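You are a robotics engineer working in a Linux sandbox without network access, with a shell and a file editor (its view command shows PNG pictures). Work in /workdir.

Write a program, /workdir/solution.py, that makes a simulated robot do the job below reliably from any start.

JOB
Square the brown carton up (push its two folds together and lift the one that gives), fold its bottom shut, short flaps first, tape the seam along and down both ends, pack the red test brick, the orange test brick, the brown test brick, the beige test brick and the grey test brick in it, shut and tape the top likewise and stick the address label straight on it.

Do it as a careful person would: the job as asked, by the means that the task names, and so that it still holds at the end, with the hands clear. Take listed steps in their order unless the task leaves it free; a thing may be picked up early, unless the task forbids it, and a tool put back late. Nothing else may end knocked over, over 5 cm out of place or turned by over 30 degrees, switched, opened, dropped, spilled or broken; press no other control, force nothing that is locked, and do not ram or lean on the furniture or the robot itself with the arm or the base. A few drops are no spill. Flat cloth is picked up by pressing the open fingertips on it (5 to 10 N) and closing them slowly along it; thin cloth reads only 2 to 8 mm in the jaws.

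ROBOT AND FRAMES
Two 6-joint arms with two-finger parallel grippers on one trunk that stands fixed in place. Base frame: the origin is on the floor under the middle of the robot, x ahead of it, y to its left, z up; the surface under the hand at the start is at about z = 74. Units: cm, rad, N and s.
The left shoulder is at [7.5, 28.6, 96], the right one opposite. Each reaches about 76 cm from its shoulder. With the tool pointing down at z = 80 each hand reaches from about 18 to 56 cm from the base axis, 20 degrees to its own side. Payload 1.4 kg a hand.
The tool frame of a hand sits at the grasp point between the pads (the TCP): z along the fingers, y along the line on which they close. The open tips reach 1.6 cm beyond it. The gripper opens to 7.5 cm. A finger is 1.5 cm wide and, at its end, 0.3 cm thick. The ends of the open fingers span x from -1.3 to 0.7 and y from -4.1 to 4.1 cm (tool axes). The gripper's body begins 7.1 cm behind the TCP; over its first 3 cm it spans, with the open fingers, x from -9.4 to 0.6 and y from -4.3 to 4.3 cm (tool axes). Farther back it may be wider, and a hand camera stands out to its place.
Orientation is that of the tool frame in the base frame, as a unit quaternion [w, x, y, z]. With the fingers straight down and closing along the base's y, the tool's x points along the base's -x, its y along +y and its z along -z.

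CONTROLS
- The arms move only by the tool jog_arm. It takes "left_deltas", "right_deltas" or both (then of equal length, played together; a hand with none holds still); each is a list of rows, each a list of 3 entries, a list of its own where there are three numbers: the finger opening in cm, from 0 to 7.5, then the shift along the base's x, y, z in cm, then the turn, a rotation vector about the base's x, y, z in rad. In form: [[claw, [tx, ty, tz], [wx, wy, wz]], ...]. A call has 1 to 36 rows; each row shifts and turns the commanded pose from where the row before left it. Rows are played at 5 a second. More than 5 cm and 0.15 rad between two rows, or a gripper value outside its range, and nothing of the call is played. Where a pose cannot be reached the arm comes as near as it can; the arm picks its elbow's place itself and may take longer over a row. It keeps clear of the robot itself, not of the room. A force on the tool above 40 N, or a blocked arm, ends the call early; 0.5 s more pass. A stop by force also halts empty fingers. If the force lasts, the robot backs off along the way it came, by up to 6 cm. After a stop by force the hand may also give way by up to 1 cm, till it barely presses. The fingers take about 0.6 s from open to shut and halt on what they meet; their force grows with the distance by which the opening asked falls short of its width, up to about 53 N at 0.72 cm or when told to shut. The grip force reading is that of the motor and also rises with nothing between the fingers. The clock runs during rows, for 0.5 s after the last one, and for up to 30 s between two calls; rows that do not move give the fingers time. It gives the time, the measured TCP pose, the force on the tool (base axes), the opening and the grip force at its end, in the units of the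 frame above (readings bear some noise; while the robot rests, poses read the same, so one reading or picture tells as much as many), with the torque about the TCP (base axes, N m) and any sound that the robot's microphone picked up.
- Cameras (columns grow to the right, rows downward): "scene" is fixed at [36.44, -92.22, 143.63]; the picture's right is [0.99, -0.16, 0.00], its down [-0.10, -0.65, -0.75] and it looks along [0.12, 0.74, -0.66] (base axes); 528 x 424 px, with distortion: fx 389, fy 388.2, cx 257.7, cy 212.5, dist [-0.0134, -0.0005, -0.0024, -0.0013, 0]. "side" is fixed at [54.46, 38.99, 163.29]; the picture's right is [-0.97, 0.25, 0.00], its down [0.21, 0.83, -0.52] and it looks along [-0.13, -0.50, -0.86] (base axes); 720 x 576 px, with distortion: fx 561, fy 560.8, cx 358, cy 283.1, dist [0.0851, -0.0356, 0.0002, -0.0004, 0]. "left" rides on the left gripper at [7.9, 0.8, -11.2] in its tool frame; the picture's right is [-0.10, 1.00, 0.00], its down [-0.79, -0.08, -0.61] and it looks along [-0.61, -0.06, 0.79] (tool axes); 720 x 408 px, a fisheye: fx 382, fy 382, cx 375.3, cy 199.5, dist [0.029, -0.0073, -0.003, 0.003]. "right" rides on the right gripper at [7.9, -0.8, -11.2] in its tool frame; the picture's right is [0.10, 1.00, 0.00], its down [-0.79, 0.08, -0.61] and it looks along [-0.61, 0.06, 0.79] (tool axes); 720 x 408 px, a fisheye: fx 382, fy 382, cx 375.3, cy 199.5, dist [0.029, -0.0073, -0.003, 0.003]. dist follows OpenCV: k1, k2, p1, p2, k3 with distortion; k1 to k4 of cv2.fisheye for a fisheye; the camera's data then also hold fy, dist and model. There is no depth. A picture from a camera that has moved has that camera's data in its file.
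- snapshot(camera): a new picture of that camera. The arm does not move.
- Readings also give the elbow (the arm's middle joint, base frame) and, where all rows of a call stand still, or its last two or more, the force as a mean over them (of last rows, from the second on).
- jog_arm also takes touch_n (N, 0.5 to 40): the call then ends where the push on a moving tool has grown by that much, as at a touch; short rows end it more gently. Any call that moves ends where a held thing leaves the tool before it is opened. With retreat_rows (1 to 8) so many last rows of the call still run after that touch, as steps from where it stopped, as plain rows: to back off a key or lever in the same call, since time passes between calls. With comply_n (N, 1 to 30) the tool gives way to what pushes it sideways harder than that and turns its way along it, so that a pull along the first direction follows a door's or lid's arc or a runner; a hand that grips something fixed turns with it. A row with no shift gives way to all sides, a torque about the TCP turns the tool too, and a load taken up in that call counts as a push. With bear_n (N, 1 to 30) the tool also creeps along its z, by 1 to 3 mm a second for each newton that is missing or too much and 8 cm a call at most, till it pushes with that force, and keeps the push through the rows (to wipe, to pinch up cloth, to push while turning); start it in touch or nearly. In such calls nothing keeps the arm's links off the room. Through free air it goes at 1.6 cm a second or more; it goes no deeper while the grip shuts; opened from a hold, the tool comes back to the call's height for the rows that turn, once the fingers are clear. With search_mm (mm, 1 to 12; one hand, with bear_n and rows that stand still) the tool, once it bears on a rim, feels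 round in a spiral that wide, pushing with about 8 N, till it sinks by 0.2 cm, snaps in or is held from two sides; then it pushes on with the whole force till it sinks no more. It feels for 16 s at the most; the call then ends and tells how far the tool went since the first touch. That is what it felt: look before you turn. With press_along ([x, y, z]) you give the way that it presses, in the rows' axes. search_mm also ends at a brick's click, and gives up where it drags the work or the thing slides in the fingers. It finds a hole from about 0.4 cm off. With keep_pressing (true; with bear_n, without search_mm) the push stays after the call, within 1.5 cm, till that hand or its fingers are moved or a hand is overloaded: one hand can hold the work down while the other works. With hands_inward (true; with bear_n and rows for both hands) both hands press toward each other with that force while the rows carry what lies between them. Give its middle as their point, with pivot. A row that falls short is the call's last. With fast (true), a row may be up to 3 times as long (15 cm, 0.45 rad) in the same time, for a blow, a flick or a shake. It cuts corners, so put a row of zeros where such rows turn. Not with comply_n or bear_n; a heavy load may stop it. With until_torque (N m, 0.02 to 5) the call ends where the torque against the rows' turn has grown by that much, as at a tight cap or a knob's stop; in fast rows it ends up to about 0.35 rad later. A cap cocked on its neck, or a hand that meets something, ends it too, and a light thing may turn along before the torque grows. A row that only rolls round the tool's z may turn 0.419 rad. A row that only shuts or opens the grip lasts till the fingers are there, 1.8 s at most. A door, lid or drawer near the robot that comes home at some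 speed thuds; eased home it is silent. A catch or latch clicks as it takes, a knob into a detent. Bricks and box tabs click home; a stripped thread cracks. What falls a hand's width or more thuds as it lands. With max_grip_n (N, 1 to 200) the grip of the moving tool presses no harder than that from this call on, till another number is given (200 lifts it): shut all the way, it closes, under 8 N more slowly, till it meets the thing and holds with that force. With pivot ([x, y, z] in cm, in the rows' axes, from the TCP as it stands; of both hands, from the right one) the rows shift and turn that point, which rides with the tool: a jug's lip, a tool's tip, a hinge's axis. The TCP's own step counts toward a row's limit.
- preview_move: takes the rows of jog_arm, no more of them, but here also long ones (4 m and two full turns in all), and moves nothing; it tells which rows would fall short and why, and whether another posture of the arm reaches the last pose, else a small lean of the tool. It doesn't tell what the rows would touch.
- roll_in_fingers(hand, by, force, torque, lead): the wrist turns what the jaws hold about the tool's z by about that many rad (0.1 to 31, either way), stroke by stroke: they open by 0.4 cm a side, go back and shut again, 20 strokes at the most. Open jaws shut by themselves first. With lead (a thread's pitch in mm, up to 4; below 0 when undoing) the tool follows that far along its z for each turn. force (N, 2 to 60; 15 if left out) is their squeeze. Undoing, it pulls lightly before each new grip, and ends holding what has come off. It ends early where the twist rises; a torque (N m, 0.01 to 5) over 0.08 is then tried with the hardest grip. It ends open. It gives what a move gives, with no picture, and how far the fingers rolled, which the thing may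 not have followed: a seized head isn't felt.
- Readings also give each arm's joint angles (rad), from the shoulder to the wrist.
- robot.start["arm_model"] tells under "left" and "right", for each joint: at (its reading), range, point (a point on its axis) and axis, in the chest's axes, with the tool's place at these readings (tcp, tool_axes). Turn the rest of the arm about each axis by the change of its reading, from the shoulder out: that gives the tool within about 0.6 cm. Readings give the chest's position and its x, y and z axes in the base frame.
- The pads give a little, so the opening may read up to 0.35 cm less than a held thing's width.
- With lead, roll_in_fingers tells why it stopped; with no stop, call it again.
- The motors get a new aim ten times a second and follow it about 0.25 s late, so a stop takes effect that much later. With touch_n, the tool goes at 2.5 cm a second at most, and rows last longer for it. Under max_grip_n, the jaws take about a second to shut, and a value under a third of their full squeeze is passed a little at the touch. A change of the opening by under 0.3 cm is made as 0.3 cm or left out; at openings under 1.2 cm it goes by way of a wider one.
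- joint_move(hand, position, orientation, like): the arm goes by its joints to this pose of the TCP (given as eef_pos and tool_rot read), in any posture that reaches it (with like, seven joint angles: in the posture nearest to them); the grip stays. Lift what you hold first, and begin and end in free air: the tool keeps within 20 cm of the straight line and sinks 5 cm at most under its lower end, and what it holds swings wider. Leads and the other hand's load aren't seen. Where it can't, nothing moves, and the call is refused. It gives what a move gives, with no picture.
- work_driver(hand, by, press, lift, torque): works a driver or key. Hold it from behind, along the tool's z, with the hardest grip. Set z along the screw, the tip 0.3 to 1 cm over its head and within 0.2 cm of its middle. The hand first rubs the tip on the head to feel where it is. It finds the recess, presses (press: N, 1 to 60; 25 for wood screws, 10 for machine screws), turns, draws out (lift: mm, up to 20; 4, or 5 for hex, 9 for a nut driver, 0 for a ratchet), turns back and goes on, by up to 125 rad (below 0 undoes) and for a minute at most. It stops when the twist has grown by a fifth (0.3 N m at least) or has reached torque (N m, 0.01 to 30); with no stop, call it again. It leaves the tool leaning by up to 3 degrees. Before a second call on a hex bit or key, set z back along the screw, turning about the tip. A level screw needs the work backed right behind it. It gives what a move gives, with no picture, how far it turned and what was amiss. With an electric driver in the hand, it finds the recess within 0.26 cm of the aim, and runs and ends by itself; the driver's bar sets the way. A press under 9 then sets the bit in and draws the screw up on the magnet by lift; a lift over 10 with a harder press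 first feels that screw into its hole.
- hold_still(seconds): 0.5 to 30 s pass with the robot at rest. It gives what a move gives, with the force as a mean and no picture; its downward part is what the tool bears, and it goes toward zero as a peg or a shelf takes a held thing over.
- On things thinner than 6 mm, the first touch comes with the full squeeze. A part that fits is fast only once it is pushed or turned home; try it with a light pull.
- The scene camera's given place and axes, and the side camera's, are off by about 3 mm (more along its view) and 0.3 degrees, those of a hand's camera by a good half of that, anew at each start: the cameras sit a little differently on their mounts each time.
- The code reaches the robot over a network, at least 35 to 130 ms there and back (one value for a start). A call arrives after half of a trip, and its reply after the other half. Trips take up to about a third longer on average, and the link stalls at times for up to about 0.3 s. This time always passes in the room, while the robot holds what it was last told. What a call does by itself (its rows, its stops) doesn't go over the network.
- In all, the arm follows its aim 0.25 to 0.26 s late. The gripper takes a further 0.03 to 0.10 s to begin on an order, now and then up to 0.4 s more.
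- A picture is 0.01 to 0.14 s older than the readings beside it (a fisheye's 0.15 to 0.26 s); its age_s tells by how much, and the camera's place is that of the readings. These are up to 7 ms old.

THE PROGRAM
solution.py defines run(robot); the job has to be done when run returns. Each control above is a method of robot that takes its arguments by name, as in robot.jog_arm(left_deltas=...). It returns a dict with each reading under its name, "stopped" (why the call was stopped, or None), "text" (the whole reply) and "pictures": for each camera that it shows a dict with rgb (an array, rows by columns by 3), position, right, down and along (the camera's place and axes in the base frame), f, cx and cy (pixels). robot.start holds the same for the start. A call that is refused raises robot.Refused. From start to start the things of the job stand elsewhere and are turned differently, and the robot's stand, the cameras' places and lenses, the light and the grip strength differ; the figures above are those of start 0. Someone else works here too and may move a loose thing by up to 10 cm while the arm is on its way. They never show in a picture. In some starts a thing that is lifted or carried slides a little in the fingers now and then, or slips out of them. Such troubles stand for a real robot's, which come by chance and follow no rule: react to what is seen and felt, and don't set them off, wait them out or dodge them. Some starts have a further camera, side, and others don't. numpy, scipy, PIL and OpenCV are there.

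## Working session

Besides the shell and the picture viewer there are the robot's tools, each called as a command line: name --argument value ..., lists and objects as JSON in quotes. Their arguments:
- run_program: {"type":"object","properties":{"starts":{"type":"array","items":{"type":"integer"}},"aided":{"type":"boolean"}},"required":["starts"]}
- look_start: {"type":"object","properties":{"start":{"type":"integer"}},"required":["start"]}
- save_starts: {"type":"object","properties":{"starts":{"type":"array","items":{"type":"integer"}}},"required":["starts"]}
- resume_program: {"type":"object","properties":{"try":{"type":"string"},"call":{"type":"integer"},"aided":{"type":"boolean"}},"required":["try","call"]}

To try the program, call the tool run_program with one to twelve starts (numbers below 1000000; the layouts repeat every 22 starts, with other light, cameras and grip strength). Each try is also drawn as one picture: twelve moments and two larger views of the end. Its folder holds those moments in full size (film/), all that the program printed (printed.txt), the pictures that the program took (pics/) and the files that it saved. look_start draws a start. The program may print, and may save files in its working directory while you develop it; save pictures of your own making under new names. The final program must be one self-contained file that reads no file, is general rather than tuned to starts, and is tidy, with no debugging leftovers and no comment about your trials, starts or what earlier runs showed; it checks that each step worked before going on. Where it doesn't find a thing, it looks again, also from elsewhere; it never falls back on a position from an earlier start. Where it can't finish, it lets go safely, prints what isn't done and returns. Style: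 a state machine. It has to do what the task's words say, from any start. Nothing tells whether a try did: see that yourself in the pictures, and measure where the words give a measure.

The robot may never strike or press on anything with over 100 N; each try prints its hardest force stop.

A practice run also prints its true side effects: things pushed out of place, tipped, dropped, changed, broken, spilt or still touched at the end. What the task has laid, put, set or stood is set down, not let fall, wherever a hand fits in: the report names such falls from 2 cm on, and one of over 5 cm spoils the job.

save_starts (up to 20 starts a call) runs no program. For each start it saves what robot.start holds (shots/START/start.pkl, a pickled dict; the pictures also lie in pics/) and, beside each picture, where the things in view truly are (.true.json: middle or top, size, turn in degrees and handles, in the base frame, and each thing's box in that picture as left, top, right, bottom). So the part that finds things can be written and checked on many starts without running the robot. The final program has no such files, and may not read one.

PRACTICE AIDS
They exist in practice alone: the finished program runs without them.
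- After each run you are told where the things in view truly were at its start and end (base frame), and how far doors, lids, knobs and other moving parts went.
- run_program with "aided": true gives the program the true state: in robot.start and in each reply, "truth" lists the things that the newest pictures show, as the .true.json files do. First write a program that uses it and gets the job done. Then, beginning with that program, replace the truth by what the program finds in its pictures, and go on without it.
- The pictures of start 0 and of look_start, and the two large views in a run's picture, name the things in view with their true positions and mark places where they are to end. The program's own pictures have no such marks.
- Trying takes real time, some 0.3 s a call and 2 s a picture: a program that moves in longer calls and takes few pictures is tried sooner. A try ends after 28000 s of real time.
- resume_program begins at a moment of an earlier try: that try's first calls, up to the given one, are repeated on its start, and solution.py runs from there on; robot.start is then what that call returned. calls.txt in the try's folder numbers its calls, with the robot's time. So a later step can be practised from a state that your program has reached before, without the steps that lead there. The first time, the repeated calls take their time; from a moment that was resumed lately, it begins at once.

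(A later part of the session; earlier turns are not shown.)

```bash
cd /workdir && cat src/g_square.py; cat dev/x; cat dev/harness.py 2>/dev/null || ls dev
```

```text
SEAM = 28  # the carton's turn at the work place, at which both hands reach all along its seam
VIEW_CARTON = {"left": Pose((37, 4, 105), heading(-75, 42)), "right": Pose((30, -50, 103), heading(30, 46))}
FOLD_LIMIT = 135


def standing(upright, place, flaps):
    return Thing(partial(standing_shape, upright), (*place, 90 if upright else 85, *flaps), (1 if upright else 8, 15, 15, 15, 15), hinges=[4, 5, 6, 7])


def at_left_fold(place, gap=0.0, height=0.0, push=0.0, down=0.0, tilt=27):
    """The command that sets the closed left fingertips on the table by the flat carton's left fold."""
    R = turn(X, -tilt) @ turn(Y, -15) @ frame(-Z, -X)
    return ARMS["left"].lean(place * tip(R, (-1, 12.3 + gap, height)), place.R @ vec(0, -push, -down))


def at_right_fold(place, claw, angle, push=0.0, down=0.0, gap=0.0, rise=0.0):
    """The command that holds the right fold at an angle: against the closed fingers, or between the open ones."""
    R = turn(X, 14 if claw else -3) @ turn(Y, -32) @ frame(-Z, -X)
    point = vec(-1, -12.2 - gap - (0 if claw else 0.4), rise - np.interp(angle, (2, 10, 30), (0.3, 0.6, 1.5))) + 17 * (turn(X, -angle) @ -Y)
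    return ARMS["right"].lean(place * tip(R, point + claw / 2 * R[:, 1]), place.R @ vec(0, push, -down), place(point))


class Squaring(Gun):
    """From the flat carton to one that stands square and bottom up at the work place."""

    def squaring_room(self, numbers):
        """Above 0 where the carton can be squared up, and 1 or more where there is room and reach to spare."""
        place = on_table(numbers)
        folded = body_points(tube_shape((*numbers[:3], FOLD_LIMIT)))
        hand = arm_balls("left", at_left_fold(place, gap=1.5), 0)
        room = clearance(np.vstack([folded, hand]), self.obstacles())
        reach = min(ARMS["left"].margin(at_left_fold(place, 1, push=15, down=10)),
                    ARMS["right"].margin(*(at_right_fold(place, *state) for state in ((0, 10, 21), (OPEN, 30, 0, 0, 1), (OPEN, 80, 0, 0, 2, 6)))))
        return min((room - 1.5) / 2.5, (reach - 3) / 14, (place((0, 12, 0))[0] - 35.5) / 2.5)

    def squaring_place(self):
        """The nearest good place for squaring the carton up, at the turn that it has."""
        x, y, yaw = self.carton.numbers[:3]
        if self.squaring_room((x, y, yaw)) > 0.3:
            return vec(x, y, yaw)
        return max((vec(a, b, yaw) for a in range(38, 52, 2) for b in range(-38, -12, 2)),
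                   key=lambda p: min(self.squaring_room(p), 1) - 0.01 * math.hypot(p[0] - x, p[1] - y) - 0.025 * max(46 - p[0], 0))

    def work_place(self):
        """Where the carton stands while it is folded, taped and packed."""
        for y in range(-26, -38, -1):
            if clearance(body_points(carton(level((44.5, y, TABLE + WALL), SEAM), SPREAD, SHUT)), self.obstacles()) > 4.5:
                break
        return vec(44.5, y, SEAM)

    def clear_gun(self):
        """Moves the gun out of the way of the carton and the hands."""
        room = Block(on_table(self.squaring_place()) * Pose(-11 * Y), (29, 46, 40))
        lying = Block(on_table(self.carton.numbers) * Pose(-8.5 * Y), (28, 43, 40))
        self.move_gun(next((p for p in PARKING if clearance(body_points(gun_shape(p)), [room, lying]) > 0.5), PARKING[-1]))

    def slide_carton(self):
        """Slides the flat carton under the open fingertips of the right hand to where it can be squared up."""
        rig, arm, goal = self.rig, ARMS["right"], self.squaring_place()
        if np.allclose(goal, self.carton.numbers[:3]):
            return
        self.carton = Thing(flat_shape, self.carton.numbers[:3])
        tool = tip(heading(0, 62), (0, -8.5, 1.0))
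        if not self.approach("right", self.carton, lambda: on_table(self.carton.numbers, 9) * tool, OPEN):
            raise Setback("the carton was not where it had been", "seek_carton")
        start, end = on_table(self.carton.numbers), on_table(goal) * Pose(-1.3 * X)
        routes = [[start, start.shifted(start.R @ vec(back, -right, 0)), end] for back, right in ((0, 0.5), (0, 3), (0, 7), (-4, 3))]

        def room(route):
            steps = [a.towards(b, t) for a, b in zip(route, route[1:]) for t in (0.4, 0.7, 1)]
            points = np.vstack([body_points(flat_shape((*s.p[:2], yaw_of(s)))) for s in steps])
            return min(clearance(points, self.obstacles() + blocks_of(self.gun.parts())), 1.5)

        route = max(routes, key=room)
        self.note("route %.1f to %s" % (room(route), goal))
        rig.move(right=[(start * tool).shifted(2 * Z), arm.lean(start * tool, -7 * Z)], speed=1.2, rest=2)
        rig.move(right=[arm.lean(b * tool, 4 * unit(b.p - a.p) - 7 * Z) for a, b in zip(route, route[1:])], speed=1.2, rest=3)
        rig.move(right=[rig.pose("right").shifted(-0.5 * Z), (end * tool).shifted(12 * Z)], speed=2, rest=2)
        self.carton.numbers[:3] = goal
        if not self.look(self.carton, "right", "scene"):
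            raise Setback("the carton was not seen after sliding it", "seek_carton")
        if self.squaring_room(self.carton.numbers) < min(0, self.squaring_room(goal)) - 0.2 - 0.3 * self.tries:
            raise Setback("the carton did not slide to its place")

    def face_folds(self):
        """Takes the open hands over the two folds of the lying carton and finds it afresh. Gives the angle between its walls."""
        self.carton = tube = Thing(tube_shape, np.r_[self.carton.numbers, 2][:4], (20,), hinges=[3])
        for _ in range(3):
            place, opened = on_table(tube.numbers), tube.numbers[3]
            ready = {"left": at_left_fold(place, 3 + opened / 20, 9), "right": at_right_fold(place, OPEN, opened + 6, gap=1, rise=7)}
            for hand in HANDS:
                self.travel(hand, ready[hand], OPEN)
            self.rig.settle(**ready)
            if not self.look(tube, *HANDS, count=60):
                break
            if place.gap(on_table(tube.numbers))[0] < 2 and abs(tube.numbers[3] - opened) < 15:
                return tube.numbers[3]
        raise Setback("the carton was not where it had been", "seek_carton")

    def set_left_at_fold(self):
        place = on_table(self.carton.numbers)
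        self.rig.move(left=[at_left_fold(place, 1.2, 4), at_left_fold(place, 0.9, 1.5)], claws={"left": 0}, speed=1.2)
        self.rig.move(left=at_left_fold(place, 0.8, down=3), speed=0.4)

    def press_folds(self, claw, *steps, speed=0.8):
        """Each step is the right fold's angle and the forces, inward and downward, on it. Gives the gap between the hands."""
        rig, place, tilt = self.rig, on_table(self.carton.numbers), (27, 22, 32)[self.tries % 3]
        if not rig.move(left=[at_left_fold(place, 0.8, 0, 0.72 * push, 6 + push / 5, tilt) for _, push, _ in steps],
                        right=[at_right_fold(place * Pose(1.1 * Y), claw, *step) for step in steps], speed=speed, rest=2):
            raise Setback("the hands were stopped at the folds")
        self.note("th %d" % steps[-1][0])
        return (rig.pose("left")(TIP) - rig.pose("right")(TIP)) @ place.R[:, 1]

    def open_carton(self):
        """Pushes the two folds together and lifts the right one, which gives, so far that it does not lie flat again."""
        rig, opened = self.rig, self.face_folds()
        if opened > 16:
            return
        if self.squaring_room(self.carton.numbers) < -0.9 and self.visits["slide_carton"] < 4:
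            raise Setback("the carton has been moved", "slide_carton")
        place = on_table(self.carton.numbers)
        self.set_left_at_fold()
        rig.move(right=[at_right_fold(place, 0, opened, gap=1.5, rise=rise) for rise in (4, 1.3)], claws={"right": 0}, speed=1.2)
        rig.move(right=at_right_fold(place, 0, opened, gap=1.2), speed=0.4)
        flat = self.press_folds(0, (opened, 0, 0), (opened, 6, 0), speed=0.6)
        force = 23 if opened < 6 else 12
        self.press_folds(0, (opened + 7, 6, 0), (opened + 8, 9, 0))
        closer = flat - self.press_folds(0, (opened + 10, force, 0), (opened + 13, force, 0), (opened + 16, force - 3, 0), (34, 10, 0), (42, 6, 0), speed=1.5)
        self.note("closer %.1f" % closer)
        if not 2.5 < closer < 7:
            self.press_folds(0, (opened, 5, 0), (opened, 0, 0))
            raise Setback("the carton did not open")
        self.press_folds(0, (52, 5, 0), (64, 4, 0), (77, 4, 1), speed=1.2)
        self.press_folds(0, (70, 0, 0), (50, 0, 0), (35, 0, 0), speed=1.8)
        rig.move(right=[at_right_fold(place, 0, 30, gap=2.5), at_right_fold(place, 0, 30, gap=2, rise=6)], left=at_left_fold(place, 1.5, 1), speed=2)
        self.carton.numbers[3] = 22

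    def square(self):
        """Hooks the right fold and takes it far past square, from where the tube springs back to square."""
        rig, opened = self.rig, self.face_folds()
        if opened < 10:
            raise Setback("the carton lies flat", "open_carton")
        place = on_table(self.carton.numbers)
        self.set_left_at_fold()
        rig.move(right=at_right_fold(place, OPEN, opened, gap=1), speed=1.5)
        steps = ((opened, 2, 0), (35, 3, 0), (45, 5, 0), (60, 5, 0), (70, 5, 2), (80, 4, 6), (90, 4, 10))
        self.press_folds(OPEN, *(step for step in steps if step[0] >= min(opened, 90)))
        place = place * Pose(1.1 * Y)
        rig.move(left=[at_left_fold(place, 2, 3, tilt=35), at_left_fold(place, 4, 7, tilt=35), at_left_fold(place, 13, 13)])
        rig.move(left=VIEW_CARTON["left"].shifted(10 * Y - 6 * Z), claws={"left": OPEN})
        rig.move(right=[at_right_fold(place, OPEN, a, 2, down) for a, down in ((105, 10), (120, 9), (FOLD_LIMIT, 8))], speed=1, rest=4)
        self.note("over")
        rig.move(right=[at_right_fold(place, OPEN, a, rise=rise) for a, rise in ((128, 1), (112, 2), (98, 2.5), (90, 7))], speed=1.5, rest=4)
        self.carton.numbers[3] = 85
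        if not self.look(self.carton, "left", "scene", count=60):
            raise Setback("the carton was not seen after squaring it", "seek_carton")
        self.note("rest %s" % self.carton.numbers)
        if self.carton.numbers[3] < 74:
            raise Setback("the carton does not stay square")

    def tip_up(self, depth, bend):
        """Pinches the upper flap of the lying carton and stands the carton on its far end at the work place.

        depth is how far that end lies from the middle of the walls; the flap ends bent in by bend degrees."""
        rig, landing = self.rig, on_table(self.work_place()) * Pose((2 - WIDTH / 2, 0, 0))

        def path(side, skew, along, dip):
            shear = -8.5 * math.cos(math.radians(self.carton.numbers[3]))
            start, poses = on_table(self.carton.numbers) * Pose((depth, shear, 0)), []
            for part, angle, bent, lift in ((0, 0, -dip, 0), (0.1, 20, -dip / 2, 2), (0.6, 40, -8, 2.5), (1, 55, -7, 2),
                                            (1, 68, 0.1 * bend, 0.3), (1, 80, 0.6 * bend, -0.6), (1, 90, bend, -0.7)):
                walls = start.towards(landing, part).shifted(lift * Z) * Pose(R=turn(Y, angle)) * Pose((-depth, 0, WIDTH / 2))
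                flap = walls * Pose((-WALL / 2, 0, LONG), turn(Y, -bent))
                poses.append(flap * Pose((-6.4, along + shear, 0), turn(Z, skew) @ frame(X, side * Y)))
            level_with_flap = poses[0].shifted((TABLE + WIDTH + 0.2 - poses[0].p[2]) * Z)
            return [level_with_flap * Pose(-5 * Z), level_with_flap, *poses]

        def merit(way):
            side, skew, along, dip = way
            poses = path(*way)
            margin = ARMS["right"].margin(*poses)
            margin = ease("right", *poses[:4]) if margin > 5 else margin
            return min(margin, 11) - abs(skew) / 12 - abs(along) / 3 - dip / 6

        way = max(((side, side * skew, side * along, dip) for side in (1, -1) for skew in (12, 0, -15, -30) for along in (-2, 1.5, 5) for dip in (15, 22, 29)), key=merit)
        self.note("way %d %d %d %d" % way + " %.0f" % ease("right", *path(*way)))
        if not self.approach("right", self.carton, lambda: path(*way)[0].shifted(4 * Z), OPEN, cameras=("left", "scene")):
            raise Setback("the carton was not where it had been", "seek_carton")
        ahead, inside, grip, *swing = path(*way)
        rig.move(right=[ahead, inside], speed=1.5)
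        rig.move(right=grip.shifted(-0.3 * Z), speed=1, claws={"right": 0}, rest=3)
        self.note("pinched %.2f" % rig.width("right"))
        if rig.width("right") < 0.12:
            rig.move(right=ahead, claws={"right": OPEN})
            raise Setback("the flap is not in the fingers")
        rig.move(right=swing, speed=1.2, spin=4, rest=2)
        self.note("stood")
        rig.move(right=rig.pose("right"), speed=0.7)
        rig.grip("right", 5)
        rig.move(right=(swing[-1] * Pose(-5 * Z)).turned(turn(landing.R[:, 1], -15)).shifted(2 * Z), speed=2)

    def stand_up(self):
        self.tip_up(WALL / 2 + FLAP, 16)
        self.carton = standing(False, self.work_place(), SPREAD)
        self.inspect()

    def inspect(self):
        """Finds the standing carton's place and its flaps' angles."""
        for hand in reversed(HANDS):
            self.travel(hand, VIEW_CARTON[hand], OPEN)
        self.rig.wait(0.5)
        if not self.look(self.carton, "scene", *HANDS, count=100):
            raise Setback("the carton does not stand at the work place", "seek_carton")
        self.note("inspected")
#!/bin/bash
# usage: dev/x [try call]... < experiment source
cd /workdir; mkdir -p exps; n=$(ls exps | wc -l); cat > exps/e$n.py
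R="["; while [ -n "$1" ]; do R="$R(\"$1\", $2), "; shift 2; done; R="$R]"
(cat src/a_base.py src/b_rig.py $(ls src/[c-z]_*.py) dev/harness.py $(ls dev/common.py 2>/dev/null) exps/e$n.py; echo; echo "RESUME = $R") > solution.py; python3 -m py_compile solution.py && echo built e$n


# ---------------------------------------------------------------- dev harness
import pickle as _pk, os as _os, glob as _glob, time as _time, sys as _sys
np.set_printoptions(precision=2, suppress=True, linewidth=200)
_LOG = open('log.txt', 'w', buffering=1)
_print = print
def print(*a, **k): _print(*a, **k, file=_LOG)
_STD = ('time:', 'left_', 'right_', 'chest ', 'right joints', 'left joints', 'taken')


class Spy:
    def __init__(self, robot):
        self._r = robot; self.start = robot.start; self.Refused = robot.Refused; self.n = 0; self.truth = robot.start.get('truth'); self.verbose = True; self.hist = []; self.rig = None; self.extra = {}

    def __getattr__(self, name):
        f = getattr(self._r, name)

        def call(**kw):
            self.flush()
            r = f(**kw)
            self.n += 1
            if r.get('truth') is not None: self.truth = r['truth']
            self.pending = self.n
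            if name not in ('snapshot', 'preview_move'):
                notes = [l for l in r['text'].split('\n') if l.strip() and not l.startswith(_STD)]
                if self.verbose or notes or r['stopped']:
                    hs = [h for h in HANDS if h + '_deltas' in kw or kw.get('hand') == h] or HANDS
                    print('#%d t%.0f %s' % (self.n, r['time'], name[:3]), ' | '.join('%s p%s F%s w%.2f' % (h[0], np.round(r[h + '_eef_pos'], 1), np.round(r.get(h + '_mean force', r[h + '_wrist_force']), 0), r[h + '_grip_width']) for h in hs), ' // '.join(notes).replace('the force on the tool changed by as much as was asked','TOUCH').replace("; the commanded pose now lies on the row's line, as far along as the tool got",' (aim on line)')[:400])
            elif name == 'preview_move':
                print('#%d preview' % self.n, r['text'][:500])
            return r
        return call

    pending = None
    snap = staticmethod(lambda: None)

    def flush(self):
        if self.pending and self.rig is not None:
            n = self.pending; self.pending = None; self.snap()
            self.saved[n] = _pk.dumps(dict(aim={h: (self.rig.aim[h].p, self.rig.aim[h].R) for h in HANDS}, sent={h: (self.rig.sent[h].p, self.rig.sent[h].R) for h in HANDS}, drag=self.rig.drag, claw=self.rig.claw, extra=self.extra, last={k: v for k, v in self.rig.last.items() if k not in ('pictures', 'truth', 'arm_model')}))

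    def dump(self):
        self.flush()
        _pk.dump((self.model, self.saved), open('ckpt.pkl', 'wb'))


def boot(robot):
    spy = Spy(robot); spy.saved = {}
    global RESUME
    if isinstance(RESUME, list):
        def miss(r):
            last = _pk.loads(_pk.load(open('/workdir/runs/%s/ckpt.pkl' % r[0], 'rb'))[1][r[1]])['last']
            return sum(np.abs(np.array(last[k]) - robot.start[k]).sum() for k in ('left_eef_pos', 'right_eef_pos', 'time'))
        RESUME = min(RESUME, key=miss) if robot.start['time'] > 0 else None
    spy.which = RESUME
    if RESUME:
        spy.model, saved = _pk.load(open('/workdir/runs/%s/ckpt.pkl' % RESUME[0], 'rb'))
        spy.n = RESUME[1]; spy.saved = {k: v for k, v in saved.items() if k <= spy.n}
        st = _pk.loads(saved[spy.n]); spy.extra = st['extra']
        rig = Rig(spy); rig.aim = {h: Pose(*st['aim'][h]) for h in HANDS}; rig.claw = st['claw']; rig.sent = {h: Pose(*st.get('sent', st['aim'])[h]) for h in HANDS}; rig.drag = st.get('drag', rig.drag)
        if 'left_eef_pos' not in rig.last: rig.last = st['last']
    else:
        spy.model = {k: robot.start[k] for k in ('arm_model', 'chest position')}
        rig = Rig(spy)
    spy.rig = rig
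    return spy, rig


def T(spy, name):
    th = spy.truth['things'] if isinstance(spy.truth, dict) else spy.truth
    return [t for t in th if t['name'] == name]


def report(spy, tag='', cams=()):
    seen = {}
    for c in cams:
        spy.snapshot(camera=c)
        for t in (spy.truth['things'] if isinstance(spy.truth, dict) else spy.truth or []): seen[t['name']] = t
    if not cams:
        for t in (spy.truth['things'] if isinstance(spy.truth, dict) else spy.truth or []): seen[t['name']] = t
    out = []
    for n, t in sorted(seen.items()):
        if 'now' in t and abs(t['now']) > 2.5 and n.split()[2:] not in (['back', 'wall'], ['right', 'wall']): out.append('%s %.0f' % (''.join(w[0] if w != 'back' else 'k' for w in n.split()[2:]), t['now']))
    for n in ('brown carton', 'red tape gun'):
        if n in seen: t = seen[n]; out.append('%s %s yaw %s tilt %s' % (n[-6:], t['centre'], t.get('yaw'), t.get('tilt')))
    print('   TRUE', tag, '; '.join(out))
    return seen


def run(robot):
    spy, rig = boot(robot)
    try:
        experiment(spy, rig)
    except Exception:
        import traceback; print('CRASH', '\n'.join(l[:200] for l in traceback.format_exc().split('\n') if not l.strip().startswith(('~', '^'))))
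    finally:
        spy.dump()
```

```bash
cd /workdir && cat src/d_eyes.py; cat dev/common.py
```

```text
class Fitted:
    """Counts the outline points that the latest fit had in view, and those that lay on an edge."""

    seen = matched = 0

    def sure(self, count, share=0.55):
        return self.matched >= count and self.matched >= share * self.seen


class Thing(Fitted):
    """Something in the pictures: shape(numbers) lists its prisms with their poses, and x, y and yaw come first."""

    def __init__(self, shape, numbers, spread=(), hinges=()):
        self.shape, self.numbers = shape, np.array(numbers, float)
        self.hinges = hinges  # which of the numbers are angles of folds, to be found anywhere between open and shut
        self.spread = np.r_[np.tile((10, 10, 30), len(numbers) > len(spread)), spread]
        self.expected = self.numbers.copy()

    def parts(self):
        return self.shape(self.numbers)


class Shot(Fitted):
    """A picture in terms of brightness and colour ratios, with the camera that took it and what the arms hide."""

    def __init__(self, name, picture, rig):
        self.name, self.picture = name, picture
        self.given = Pose(picture["position"], np.column_stack([picture[k] for k in ("right", "down", "along")]))
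        self.joints = {h: rig.joints(h) for h in HANDS}
        self.widths = {h: rig.width(h) for h in HANDS}
        self.wobble = np.zeros(6)
        logs = np.log(cv2.GaussianBlur(np.float32(picture["rgb"]), (0, 0), 0.7) + 8)
        self.features = np.dstack([logs.mean(2), logs[..., 0] - logs[..., 1], logs[..., 1] - logs[..., 2]])
        self.pose = self.free = None
        self.maps = {}

    def place(self, error, wobble):
        """Where the camera truly was, given its calibration and this picture's own small error."""
        pose = self.given
        if self.name in HANDS:
            arm, joints = Arm(self.name, error[6:]), self.joints[self.name]
            pose = arm.chain(joints + arm.offsets)[0] * NOMINAL[self.name].chain(joints)[0].inv() * pose
        return pose * nudge(error[:6] + wobble)

    def project(self, points):
        local = (np.asarray(points, np.float32) - np.float32(self.pose.p)) @ np.float32(self.pose.R)
        x, y, z = np.moveaxis(local, -1, 0)
        lens = self.picture
        k = [float(v) for v in lens.get("dist", np.zeros(5))]
        if lens.get("model") == "fisheye":
            r = np.hypot(x, y) + 1e-9
            t = np.minimum(np.arctan2(r, z), 1.5)
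            s = t * t
            gain = t * (1 + s * (k[0] + s * (k[1] + s * (k[2] + s * k[3])))) / r
            x, y = x * gain, y * gain
        else:
            z = np.maximum(z, 0.9 * np.hypot(x, y) + 1e-6)
            x, y = x / z, y / z
            s = x * x + y * y
            gain = 1 + s * (k[0] + s * (k[1] + s * k[4]))
            x, y = (x * gain + 2 * k[2] * x * y + k[3] * (s + 2 * x * x), y * gain + k[2] * (s + 2 * y * y) + 2 * k[3] * x * y)
        return np.float32(np.stack([lens["f"] * x + lens["cx"], lens.get("fy", lens["f"]) * y + lens["cy"]], -1) - 0.5)

    def scale(self, points):
        """Pixels per cm at these points."""
        return self.picture["f"] / np.linalg.norm(np.asarray(points) - self.pose.p, axis=-1)

    @staticmethod
    def sample(image, pixels):
        """The image at a grid of pixels; zero outside it."""
        return cv2.remap(image, np.float32(pixels), None, cv2.INTER_LINEAR)

    def mask_arms(self):
        free = np.ones(self.features.shape[:2], np.float32)
        for hand, arm in ARMS.items():
            balls = arm_balls(hand, arm.chain(self.joints[hand] + arm.offsets)[0], self.widths[hand])
            own = hand == self.name
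            balls = balls[self.pose.inv()(balls[:, :3])[:, 2] > (2 if own else 0)]
            radii = (balls[:, 3] + (0.35 if own else 1.0)) * self.scale(balls[:, :3])
            for (u, v), radius in zip(self.project(balls[:, :3]), radii):
                cv2.circle(free, (int(u), int(v)), int(radius), 0, -1)
        free[:2], free[-2:], free[:, :2], free[:, -2:] = 0, 0, 0, 0
        self.free = free

    def table_colour(self):
        spots = self.project(np.dstack([*np.mgrid[34:70:1.5, -70:40:1.5], np.full((24, 74), TABLE)]))
        values = self.sample(self.features, spots)[self.sample(self.free, spots) > 0.99]
        warmth = values[:, 1] + values[:, 2]
        return np.median(values[warmth < np.quantile(warmth, 0.35)], 0)

    def like(self, colour):
        if colour not in self.maps:
            self.maps[colour] = np.float32(likeness(self.features, colour))
        return self.maps[colour]

    def outline(self, parts, others=()):
        """For each prism, the points in view at which its colour ends: its index, points in its frame, ways out."""
        eye = self.pose.p
        found = [prism.contour(pose.inv()(eye)) for pose, prism in parts]
        owner = np.concatenate([np.full(len(points), i) for i, (points, _) in enumerate(found)])
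        local = np.vstack([points for points, _ in found])
        points = np.vstack([pose(points) for (pose, _), (points, _) in zip(parts, found)])
        out = np.vstack([out @ pose.R.T for (pose, _), (_, out) in zip(parts, found)])
        colours = np.array([prism.colour for _, prism in parts])[owner]
        near = 1 - 0.4 / np.linalg.norm(points - eye, axis=1)
        keep = np.ones(len(points), bool)
        for i, (pose, prism) in enumerate([*parts, *others]):
            back = pose.inv()
            beside = prism.hit(back(eye), back(points + 0.25 * out))
            keep &= np.where((colours == prism.colour) & (i < len(parts)), np.isinf(beside), beside > near) | (owner == i)
            keep &= (prism.hit(back(eye), back(points)) > near) | (owner == i) | (colours == "hole")
        return owner[keep], local[keep], points[keep], out[keep]

    def edges(self, parts, others, reach):
        """Looks across the outline, within reach cm, for the step from each prism's colour to another.

        Gives the points (prism's index, own frame), the normals in the picture, the offsets found and their weights."""
        owner, local, points, out = self.outline(parts, others)
        pixels = self.project(points)
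        normals = self.project(points + 0.2 * out) - pixels
        normals /= np.maximum(np.linalg.norm(normals, axis=1), 1e-6)[:, None]
        keep = self.sample(self.free, pixels[None])[0] > 0.99 if len(pixels) else np.zeros(0, bool)
        owner, local, points, pixels, normals = (a[keep] for a in (owner, local, points, pixels, normals))
        if not len(owner):
            return None
        span = np.maximum(reach * self.scale(points), 2.0)
        steps = np.arange(-math.ceil(span.max()) - 3, math.ceil(span.max()) + 3.1, 0.5)
        lines = pixels[:, None] + steps[:, None] * normals[:, None]
        profile, free = self.sample(self.features, lines), self.sample(self.free, lines) > 0.99
        like = np.zeros(free.shape)
        for i in np.unique(owner):
            like[owner == i] = likeness(profile[owner == i], parts[i][1].colour)
        change = np.linalg.norm((profile[:, 7:-3] - profile[:, 3:-7]) * (0.5, 1, 1), axis=2)
        inside, outside = np.maximum(like[:, :-10], like[:, 2:-8]), like[:, 10:]
        quality = np.sqrt(np.minimum(change, 1) * inside * (1 - 0.85 * outside)) * free[:, :-10] * free[:, 10:]
        peaks = change >= np.maximum(np.roll(change, 1, 1), np.roll(change, -1, 1))
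        best = (quality * peaks * np.exp(-0.5 * (steps[5:-5] / span[:, None]) ** 2))[:, 1:-1].argmax(1) + 1
        rows = np.arange(len(best))
        before, at, after = (change[rows, best + k] for k in (-1, 0, 1))
        offsets = steps[5:-5][best] + np.clip(0.25 * (before - after) / (before - 2 * at + after - 1e-6), -0.5, 0.5)
        return owner, local, normals, offsets, np.clip((quality[rows, best] - 0.12) / 0.15, 0, 1)

    def probes(self, parts, depth, others=()):
        """Pairs of points just within and just outside the outline, by colour."""
        owner, _, points, out = self.outline(parts, others)
        colours = np.array([prism.colour for _, prism in parts])[owner]
        depths = np.where(colours == "hole", 0.6, depth)[:, None]
        return {c: ((points - depths * out)[colours == c], (points + depths * out)[colours == c]) for c in set(colours)}

    def agreement(self, probes, shifts):
        """How well the probes match the picture, for each of many shifts of them."""
        total = np.zeros(len(shifts))
        for colour, pair in probes.items():
            inner, outer = (self.project(np.float32(p[::2]) + np.float32(shifts)[:, None]) for p in pair)
            free = self.sample(self.free, inner) * self.sample(self.free, outer)
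            total += (free * (self.sample(self.like(colour), inner) - self.sample(self.like(colour), outer) - 0.2)).sum(1)
        return total


class Eyes:
    """Takes pictures, finds things in them, and calibrates the cameras and the arms' joints against each other."""

    FIXED = vec(0.25, 0.25, 0.4, 0.25, 0.25, 0.25)  # how far off a camera may sit, in cm and degrees
    RIDING = np.r_[0.15, 0.15, 0.2, 0.15, 0.15, 0.15, 0.6, 0.6, 0.6, 4, 2.5, 2.5, 0.6, 0.6, 0.6]  # then the arm's own errors
    WOBBLE = vec(0.15, 0.15, 0.15, 0.25, 0.25, 0.25)

    def __init__(self, robot, rig):
        self.robot, self.rig = robot, rig
        self.fixed = [name for name in robot.start["pictures"] if name not in HANDS]
        self.errors = {name: np.zeros(15 if name in HANDS else 6) for name in (*self.fixed, *HANDS)}
        self.tints = {}

    def shoot(self, *names):
        return [self.develop(name, self.robot.snapshot(camera=name)["pictures"][name]) for name in names]

    def develop(self, name, picture):
        shot = Shot(name, picture, self.rig)
        shot.pose = shot.place(self.errors[name], shot.wobble)
        shot.mask_arms()
        if name not in self.tints:
            self.tints[name] = shot.table_colour()
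        shot.features -= self.tints[name]
        return shot

    def search(self, thing, shots, reach, spin, step=1.0, others=()):
        """Moves a thing to where its outline matches best on a grid of places and turns. Gives the score."""
        along = np.arange(-reach, reach + 1e-6, step)
        shifts = np.array([(x, y, 0) for x in along for y in along])
        size = np.ptp(np.vstack([pose(prism.corners) for pose, prism in thing.parts()]), axis=0).max()
        best = (-np.inf,)
        for yaw in np.linspace(-spin, spin, 2 * math.ceil(math.radians(spin) * size / 2 / step / 1.3) + 1):
            numbers = thing.numbers.copy()
            numbers[2] += yaw
            parts = thing.shape(numbers)
            scores = sum(shot.agreement(shot.probes(parts, 0.3 + step / 2, others), shifts) for shot in shots)
            numbers[:2] += shifts[scores.argmax(), :2]
            if scores.max() > best[0]:
                best = (scores.max(), numbers)
        thing.numbers = best[1]
        return best[0]

    def unfold(self, thing, shots, others=()):
        """Turns each of a thing's folds to the angle at which its outline matches best."""
        shifts = np.array([(x, y, 0) for x in (-0.7, 0, 0.7) for y in (-0.7, 0, 0.7)])

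        def score(index, angle):
            parts = thing.shape(np.where(np.arange(len(thing.numbers)) == index, angle, thing.numbers))
            total = sum(shot.agreement(shot.probes(parts, 0.8, others), shifts) for shot in shots).max()
            return total - min(abs(angle - thing.expected[index]) / 5, 4)

        for index in thing.hinges:
            thing.numbers[index] = thing.expected[index] = max((thing.numbers[index], *range(2, 99, 6)), key=partial(score, index))

    def fit(self, things, shots, reaches=(1.2, 0.8, 0.5, 0.3, 0.3), calibrate=(), loose=1.0, others=(), moving=True):
        """Adjusts things, each picture's own error and the cameras named till the outlines lie on the edges seen."""
        blocks = [(t.numbers, t.expected, t.spread if moving else t.spread * 1e-4) for t in things]
        blocks += [(s.wobble, 0, self.WOBBLE * (loose if s.name in HANDS else 0.3)) for s in shots]
        blocks += [(self.errors[name], 0, self.RIDING if name in HANDS else self.FIXED) for name in calibrate]
        ends = np.cumsum([len(block[0]) for block in blocks])
        slots = [slice(end - len(block[0]), end) for end, block in zip(ends, blocks)]
        for reach in reaches:
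            shapes = [[t.shape(t.numbers + d) for d in 0.05 * np.eye(len(t.numbers) + 1, len(t.numbers), -1)] for t in things]
            rows, offsets, weights, sigmas, whose = [], [], [], [], []
            for j, shot in enumerate(shots):
                error = self.errors[shot.name]
                shot.pose = shot.place(error, shot.wobble)
                cameras = [(slots[len(things) + j], [shot.pose * nudge(d) for d in 0.05 * np.eye(6)])]
                if shot.name in calibrate:
                    cameras += [(slots[len(things) + len(shots) + calibrate.index(shot.name)],
                                 [shot.place(error + d, shot.wobble) for d in 0.05 * np.eye(len(error))])]
                for i, variants in enumerate(shapes):
                    rest = [part for k, v in enumerate(shapes) if k != i for part in v[0]]
                    found = shot.edges(variants[0], [*rest, *others], reach)
                    if found is None:
                        continue
                    owner, local, normals, offset, weight = found
                    points, *moved = (np.einsum("nij,nj->ni", np.array([pose.R for pose, _ in parts])[owner], local)
                                      + np.array([pose.p for pose, _ in parts])[owner] for parts in variants)
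                    pixels = shot.project(points)
                    slope = np.stack([((shot.project(points + 0.1 * d) - pixels) * normals).sum(1) / 0.1 for d in np.eye(3)], 1)
                    row = np.zeros((len(points), ends[-1]))
                    for slot, places in [(slots[i], moved)] + [(s, [(shot.pose * p.inv())(points) for p in poses]) for s, poses in cameras]:
                        row[:, slot] = np.stack([((place - points) * slope).sum(1) / 0.05 for place in places], 1)
                    rows.append(row)
                    offsets.append(offset)
                    weights.append(weight)
                    sigmas.append(np.hypot(0.6, 0.1 * shot.scale(points)))
                    whose.append(np.full((len(points), 2), (i, j)))
            for item in (*things, *shots):
                item.seen = item.matched = 0
            if not rows:
                return
            rows, (offsets, weights, sigmas, whose) = np.vstack(rows), map(np.concatenate, (offsets, weights, sigmas, whose))
            prior = 1 / np.concatenate([block[2] for block in blocks]) ** 2
            pull = np.concatenate([block[1] - block[0] for block in blocks])
            step = np.zeros(ends[-1])
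            for slack in (1 + 3 * reach, 1 + 2 * reach, 1 + reach, 1.3):
                w = weights / sigmas ** 2 / (1 + ((offsets - rows @ step) / sigmas / slack) ** 2) ** 2
                step = np.linalg.solve(rows.T @ (rows * w[:, None]) + np.diag(prior), rows.T @ (w * offsets) + prior * pull)
            for (values, _, _), slot in zip(blocks, slots):
                values += step[slot]
            good = (weights > 0.3) & (np.abs(offsets - rows @ step) < 2.2 * sigmas)
            for column, items in zip(whose.T, (things, shots)):
                for i, item in enumerate(items):
                    item.seen, item.matched = int((column == i).sum()), int(good[column == i].sum())
        for shot in shots:
            shot.pose = shot.place(self.errors[shot.name], shot.wobble)

    def spots(self, colour, shots, region, height, size, count):
        """The likeliest places of a patch of colour, about size cm wide, at a height over a region of the table."""
        grid = np.mgrid[region[0]:region[1]:0.5, region[2]:region[3]:0.5]
        points = np.dstack([*grid, np.full(grid.shape[1:], height)])
        free = [shot.sample(shot.free, shot.project(points)) for shot in shots]
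        votes = sum(f * shot.sample(shot.like(colour), shot.project(points)) for f, shot in zip(free, shots)) / (sum(free) + 0.3)
        votes = cv2.GaussianBlur(votes, (0, 0), size * 0.7) - 0.6 * cv2.GaussianBlur(votes, (0, 0), size * 2.5)
        peaks = np.argwhere((votes == cv2.dilate(votes, np.ones((7, 7)))) & (votes > 0.06))
        return [points[i, j, :2] for i, j in sorted(peaks, key=lambda p: -votes[p[0], p[1]])[:count]]

    def best(self, candidates, shots, reach, spin, step=1.0, others=()):
        """Of several guesses at a thing, the one that the pictures bear out best, fitted to them."""
        if not candidates:
            return None
        thing = max(candidates, key=lambda t: self.search(t, shots, reach, spin, step, others))
        if thing.hinges:
            self.unfold(thing, shots, others)
            self.search(thing, shots, 1.5, 3, 0.75, others)
        thing.expected[:3] = thing.numbers[:3]
        self.fit([thing], shots, others=others)
        return thing

    def refind(self, thing, shots, count, others=(), wide=12):
        """Fits a thing to new pictures, near where it was or else farther off. Tells whether it was found."""
        before, fits = thing.numbers.copy(), []
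        for reach, spin, step in ((1.5, 6, 0.75), (wide, 5 * wide, 1.0)):
            thing.numbers, thing.expected = before.copy(), before.copy()
            self.best([thing], shots, reach, spin, step, others)
            if thing.sure(count, 0.75):
                return True
            if thing.sure(count):
                fits.append((thing.matched, thing.numbers))
        thing.numbers = max(fits, key=lambda fit: fit[0])[1] if fits else before
        return bool(fits)

    def align(self, shot, things):
        """Finds where a hand's camera, not yet calibrated, stood towards things whose places are known."""
        parts = [part for thing in things for part in thing.parts()]
        along = np.arange(-6, 6.1, 0.75)
        shifts = np.array([(x, y, 0) for x in along for y in along])
        start, best = shot.place(self.errors[shot.name], np.zeros(6)), (-np.inf,)
        centre = np.r_[(start.p + start.R[:, 2] * 25)[:2], TABLE]
        for angle, rise in itertools.product((-5, 0, 5), (-2, 0, 2)):
            shot.pose = start.turned(turn(Z, angle), centre).shifted(rise * Z)
            scores = shot.agreement(shot.probes(parts, 0.8), shifts)
            if scores.max() > best[0]:
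                best = (scores.max(), shot.pose.shifted(-shifts[scores.argmax()]))
        change = start.inv() * best[1]
        shot.wobble = np.r_[change.p, np.degrees(rotvec(change.R))]
        self.fit(things, [shot], (2.0, 1.5, 1.2, 0.8), loose=25, moving=False)

    def calibrate(self, things, shots):
        """Works out the errors of the cameras and arms from pictures of things that the fixed cameras have found."""
        for shot in shots:
            if shot.name in HANDS:
                self.align(shot, things)
        self.fit(things, shots, (1.0, 0.6, 0.4), loose=25)
        good = [shot for shot in shots if shot.name not in HANDS or shot.sure(60, 0.6)]
        self.fit(things, good, (0.5, 0.5), calibrate=tuple(self.errors))
        for shot in shots:
            shot.wobble[:] = 0
        self.fit(things, shots, (1.0, 0.6, 0.4, 0.3), calibrate=tuple(self.errors))
        for hand in HANDS:
            self.rig.calibrate(hand, self.errors[hand][6:])
        for shot in shots:
            shot.mask_arms()
        return all(sum(shot.name == hand and shot.sure(60, 0.65) for shot in shots) >= 3 for hand in HANDS)


_T0 = _time.time()


def go(spy, rig, state='survey', until=(), fails=4):
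    job = make_job(spy, rig); spy.stop.update(states=until, fails=fails); print('== END', job.work(state), '#%d' % spy.n); return job


def freeze(o):
    if isinstance(o, Pose): return ('@pose', o.p.copy(), o.R.copy())
    if isinstance(o, Thing): return ('@thing', freeze({k: (v.copy() if isinstance(v, np.ndarray) else v) for k, v in o.__dict__.items()}))
    if isinstance(o, partial): return ('@partial', freeze(o.func), freeze(list(o.args)))
    if callable(o): return ('@f', o.__name__)
    if isinstance(o, Counter): return Counter(o)
    if isinstance(o, dict): return {k: freeze(v) for k, v in o.items()}
    if isinstance(o, list): return [freeze(v) for v in o]
    if isinstance(o, tuple): return ('@tuple', [freeze(v) for v in o])
    if isinstance(o, Prism): return ('@prism', dict(o.__dict__))
    if isinstance(o, Block): return ('@block', freeze(o.pose), o.half * 2)
    return o


def thaw(o):
    if isinstance(o, tuple) and o and isinstance(o[0], str):
        if o[0] == '@pose': return Pose(o[1], o[2])
        if o[0] == '@thing': t = Thing.__new__(Thing); t.__dict__.update(thaw(o[1])); return t
        if o[0] == '@partial': return partial(thaw(o[1]), *thaw(o[2]))
        if o[0] == '@tuple': return tuple(thaw(v) for v in o[1])
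        if o[0] == '@block': return Block(thaw(o[1]), o[2])
        if o[0] == '@prism': p = Prism.__new__(Prism); p.__dict__.update(o[1]); return p
        if o[0] == '@f': return globals()[o[1]]
    if isinstance(o, Counter): return o
    if isinstance(o, dict): return {k: thaw(v) for k, v in o.items()}
    if isinstance(o, list): return [thaw(v) for v in o]
    return o


def make_job(spy, rig):
    spy.verbose = False
    job = Job.__new__(Job); job.robot, job.rig = spy, rig; job.eyes = eyes = Eyes.__new__(Eyes); eyes.robot, eyes.rig = spy, rig
    if 'job' in spy.extra:
        job.__dict__.update(thaw(spy.extra['job'])); eyes.fixed, eyes.errors, eyes.tints = spy.extra['eyes']
        for h in HANDS: ARMS[h].calibrate(spy.extra['arms'][h])
    else:
        Job.__init__(job, spy); job.rig = job.eyes.rig = rig; eyes = job.eyes; eyes.fixed = ['scene']; eyes.errors.pop('side', None); spy.extra['arms'] = {h: np.zeros(9) for h in HANDS}
    cal = rig.calibrate
    def calibrate(h, e): spy.extra['arms'][h] = np.array(e); cal(h, e); print('   cal', h, np.round(e, 1))
    rig.calibrate = calibrate
    def snap(): spy.extra['job'] = freeze({k: v for k, v in job.__dict__.items() if k not in ('robot', 'rig', 'eyes', 'note', 'look')}); spy.extra['eyes'] = (eyes.fixed, eyes.errors, eyes.tints)
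    spy.snap = snap
    job_stop = spy.stop = {'states': (), 'fails': 4}
    def note(tag, cams=(), quiet=False, plain=False, state=None, roller=False):
        if state: return state in spy.stop['states'] or sum(job.failures.values()) - spy.fails0 >= spy.stop['fails']
        if plain: return print(tag, 'from #%d' % spy.n, 'real %.0f' % (_time.time() - _T0))
        if roller: return true_roller(spy, job, tag, cams)
        if not quiet: report(spy, '#%d %s' % (spy.n, tag), cams)
    job.note = note; spy.fails0 = sum(job.failures.values())
    develop = eyes.develop
    def dev(name, pic):
        shot = develop(name, pic); shot.n = spy.n; return shot
    eyes.develop = dev
    refind = eyes.refind
    def ref(thing, shots, *a, **k):
        b = thing.numbers.copy(); ok = refind(thing, shots, *a, **k)
        print('   look', [(s.n, s.name) for s in shots], getattr(thing.shape, 'args', None) or thing.shape.__name__, ok, '%d/%d' % (thing.matched, thing.seen), thing.numbers.round(1), 'moved', (thing.numbers - b).round(1)[:3]); return ok
    eyes.refind = ref
    return job


def steps(spy, job, *names):
    for n in names:
        for job.tries in range(3):
            print('== %s from #%d t%.0f' % (n, spy.n, job.rig.last['time']))
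            try:
                getattr(job, n)(); break
            except Setback as e:
                print('   SETBACK', e, e.state)
                if e.state or job.tries == 2: return False
    print('== done #%d' % spy.n); return True


def show(spy, name):
    for t in T(spy, name): print('   ', {k: v for k, v in t.items() if k not in ('box',)})


def true_box(spy, job):
    t = T(spy, 'brown carton')
    if not t: return job.box
    t = t[0]; out = unit(vec(*(job.box.p[:2] - t['centre'][:2]), 0)); yaw = t['yaw'] + 90
    if turn(Z, yaw)[:, 0] @ out < 0: yaw += 180
    own = yaw + wrap(yaw_of(job.box) - yaw + 90, 180) * 0 + (0 if abs(wrap(yaw - yaw_of(job.box))) < 90 else 180)
    return level(vec(*t['centre'][:2], job.box.p[2]) + 8.675 * turn(Z, yaw)[:, 0], own)


def true_roller(spy, job, tag, cams):
    F = job.box.R.T @ job.rig.force('right'); n = spy.n
    for c in cams: spy.snapshot(camera=c)
    G = job.rig.pose('right') * job.gun_grip.inv(); g = T(spy, 'red tape gun'); txt = ''
    box = true_box(spy, job); d = job.box.inv() * box
    if g and 'handles' in g[0]:
        c, h = vec(*g[0]['centre']), vec(*g[0]['handles'][0]); a, b = unit(G.R @ (vec(-13.97, 4.87, 0) - vec(-23.4, 3.3, 0))), unit(c - h)
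        R = from_rotvec(np.cross(a, b)) @ G.R; t = box.inv() * Pose(c - R @ vec(-13.97, 4.87, 0), R)
        txt = 'true %s h %.0f axis %s' % (t.p.round(1), math.degrees(math.atan2(-t.R[2, 0], -t.R[1, 0])), t.R[1:, 2].round(2))
    print('   #%d' % n, tag, txt, 'F', F.round(), 'box', d.p[:2].round(1), '%.0f' % yaw_of(d), 'left', box.inv()(job.rig.pose('left')(TIP)).round(1))
```

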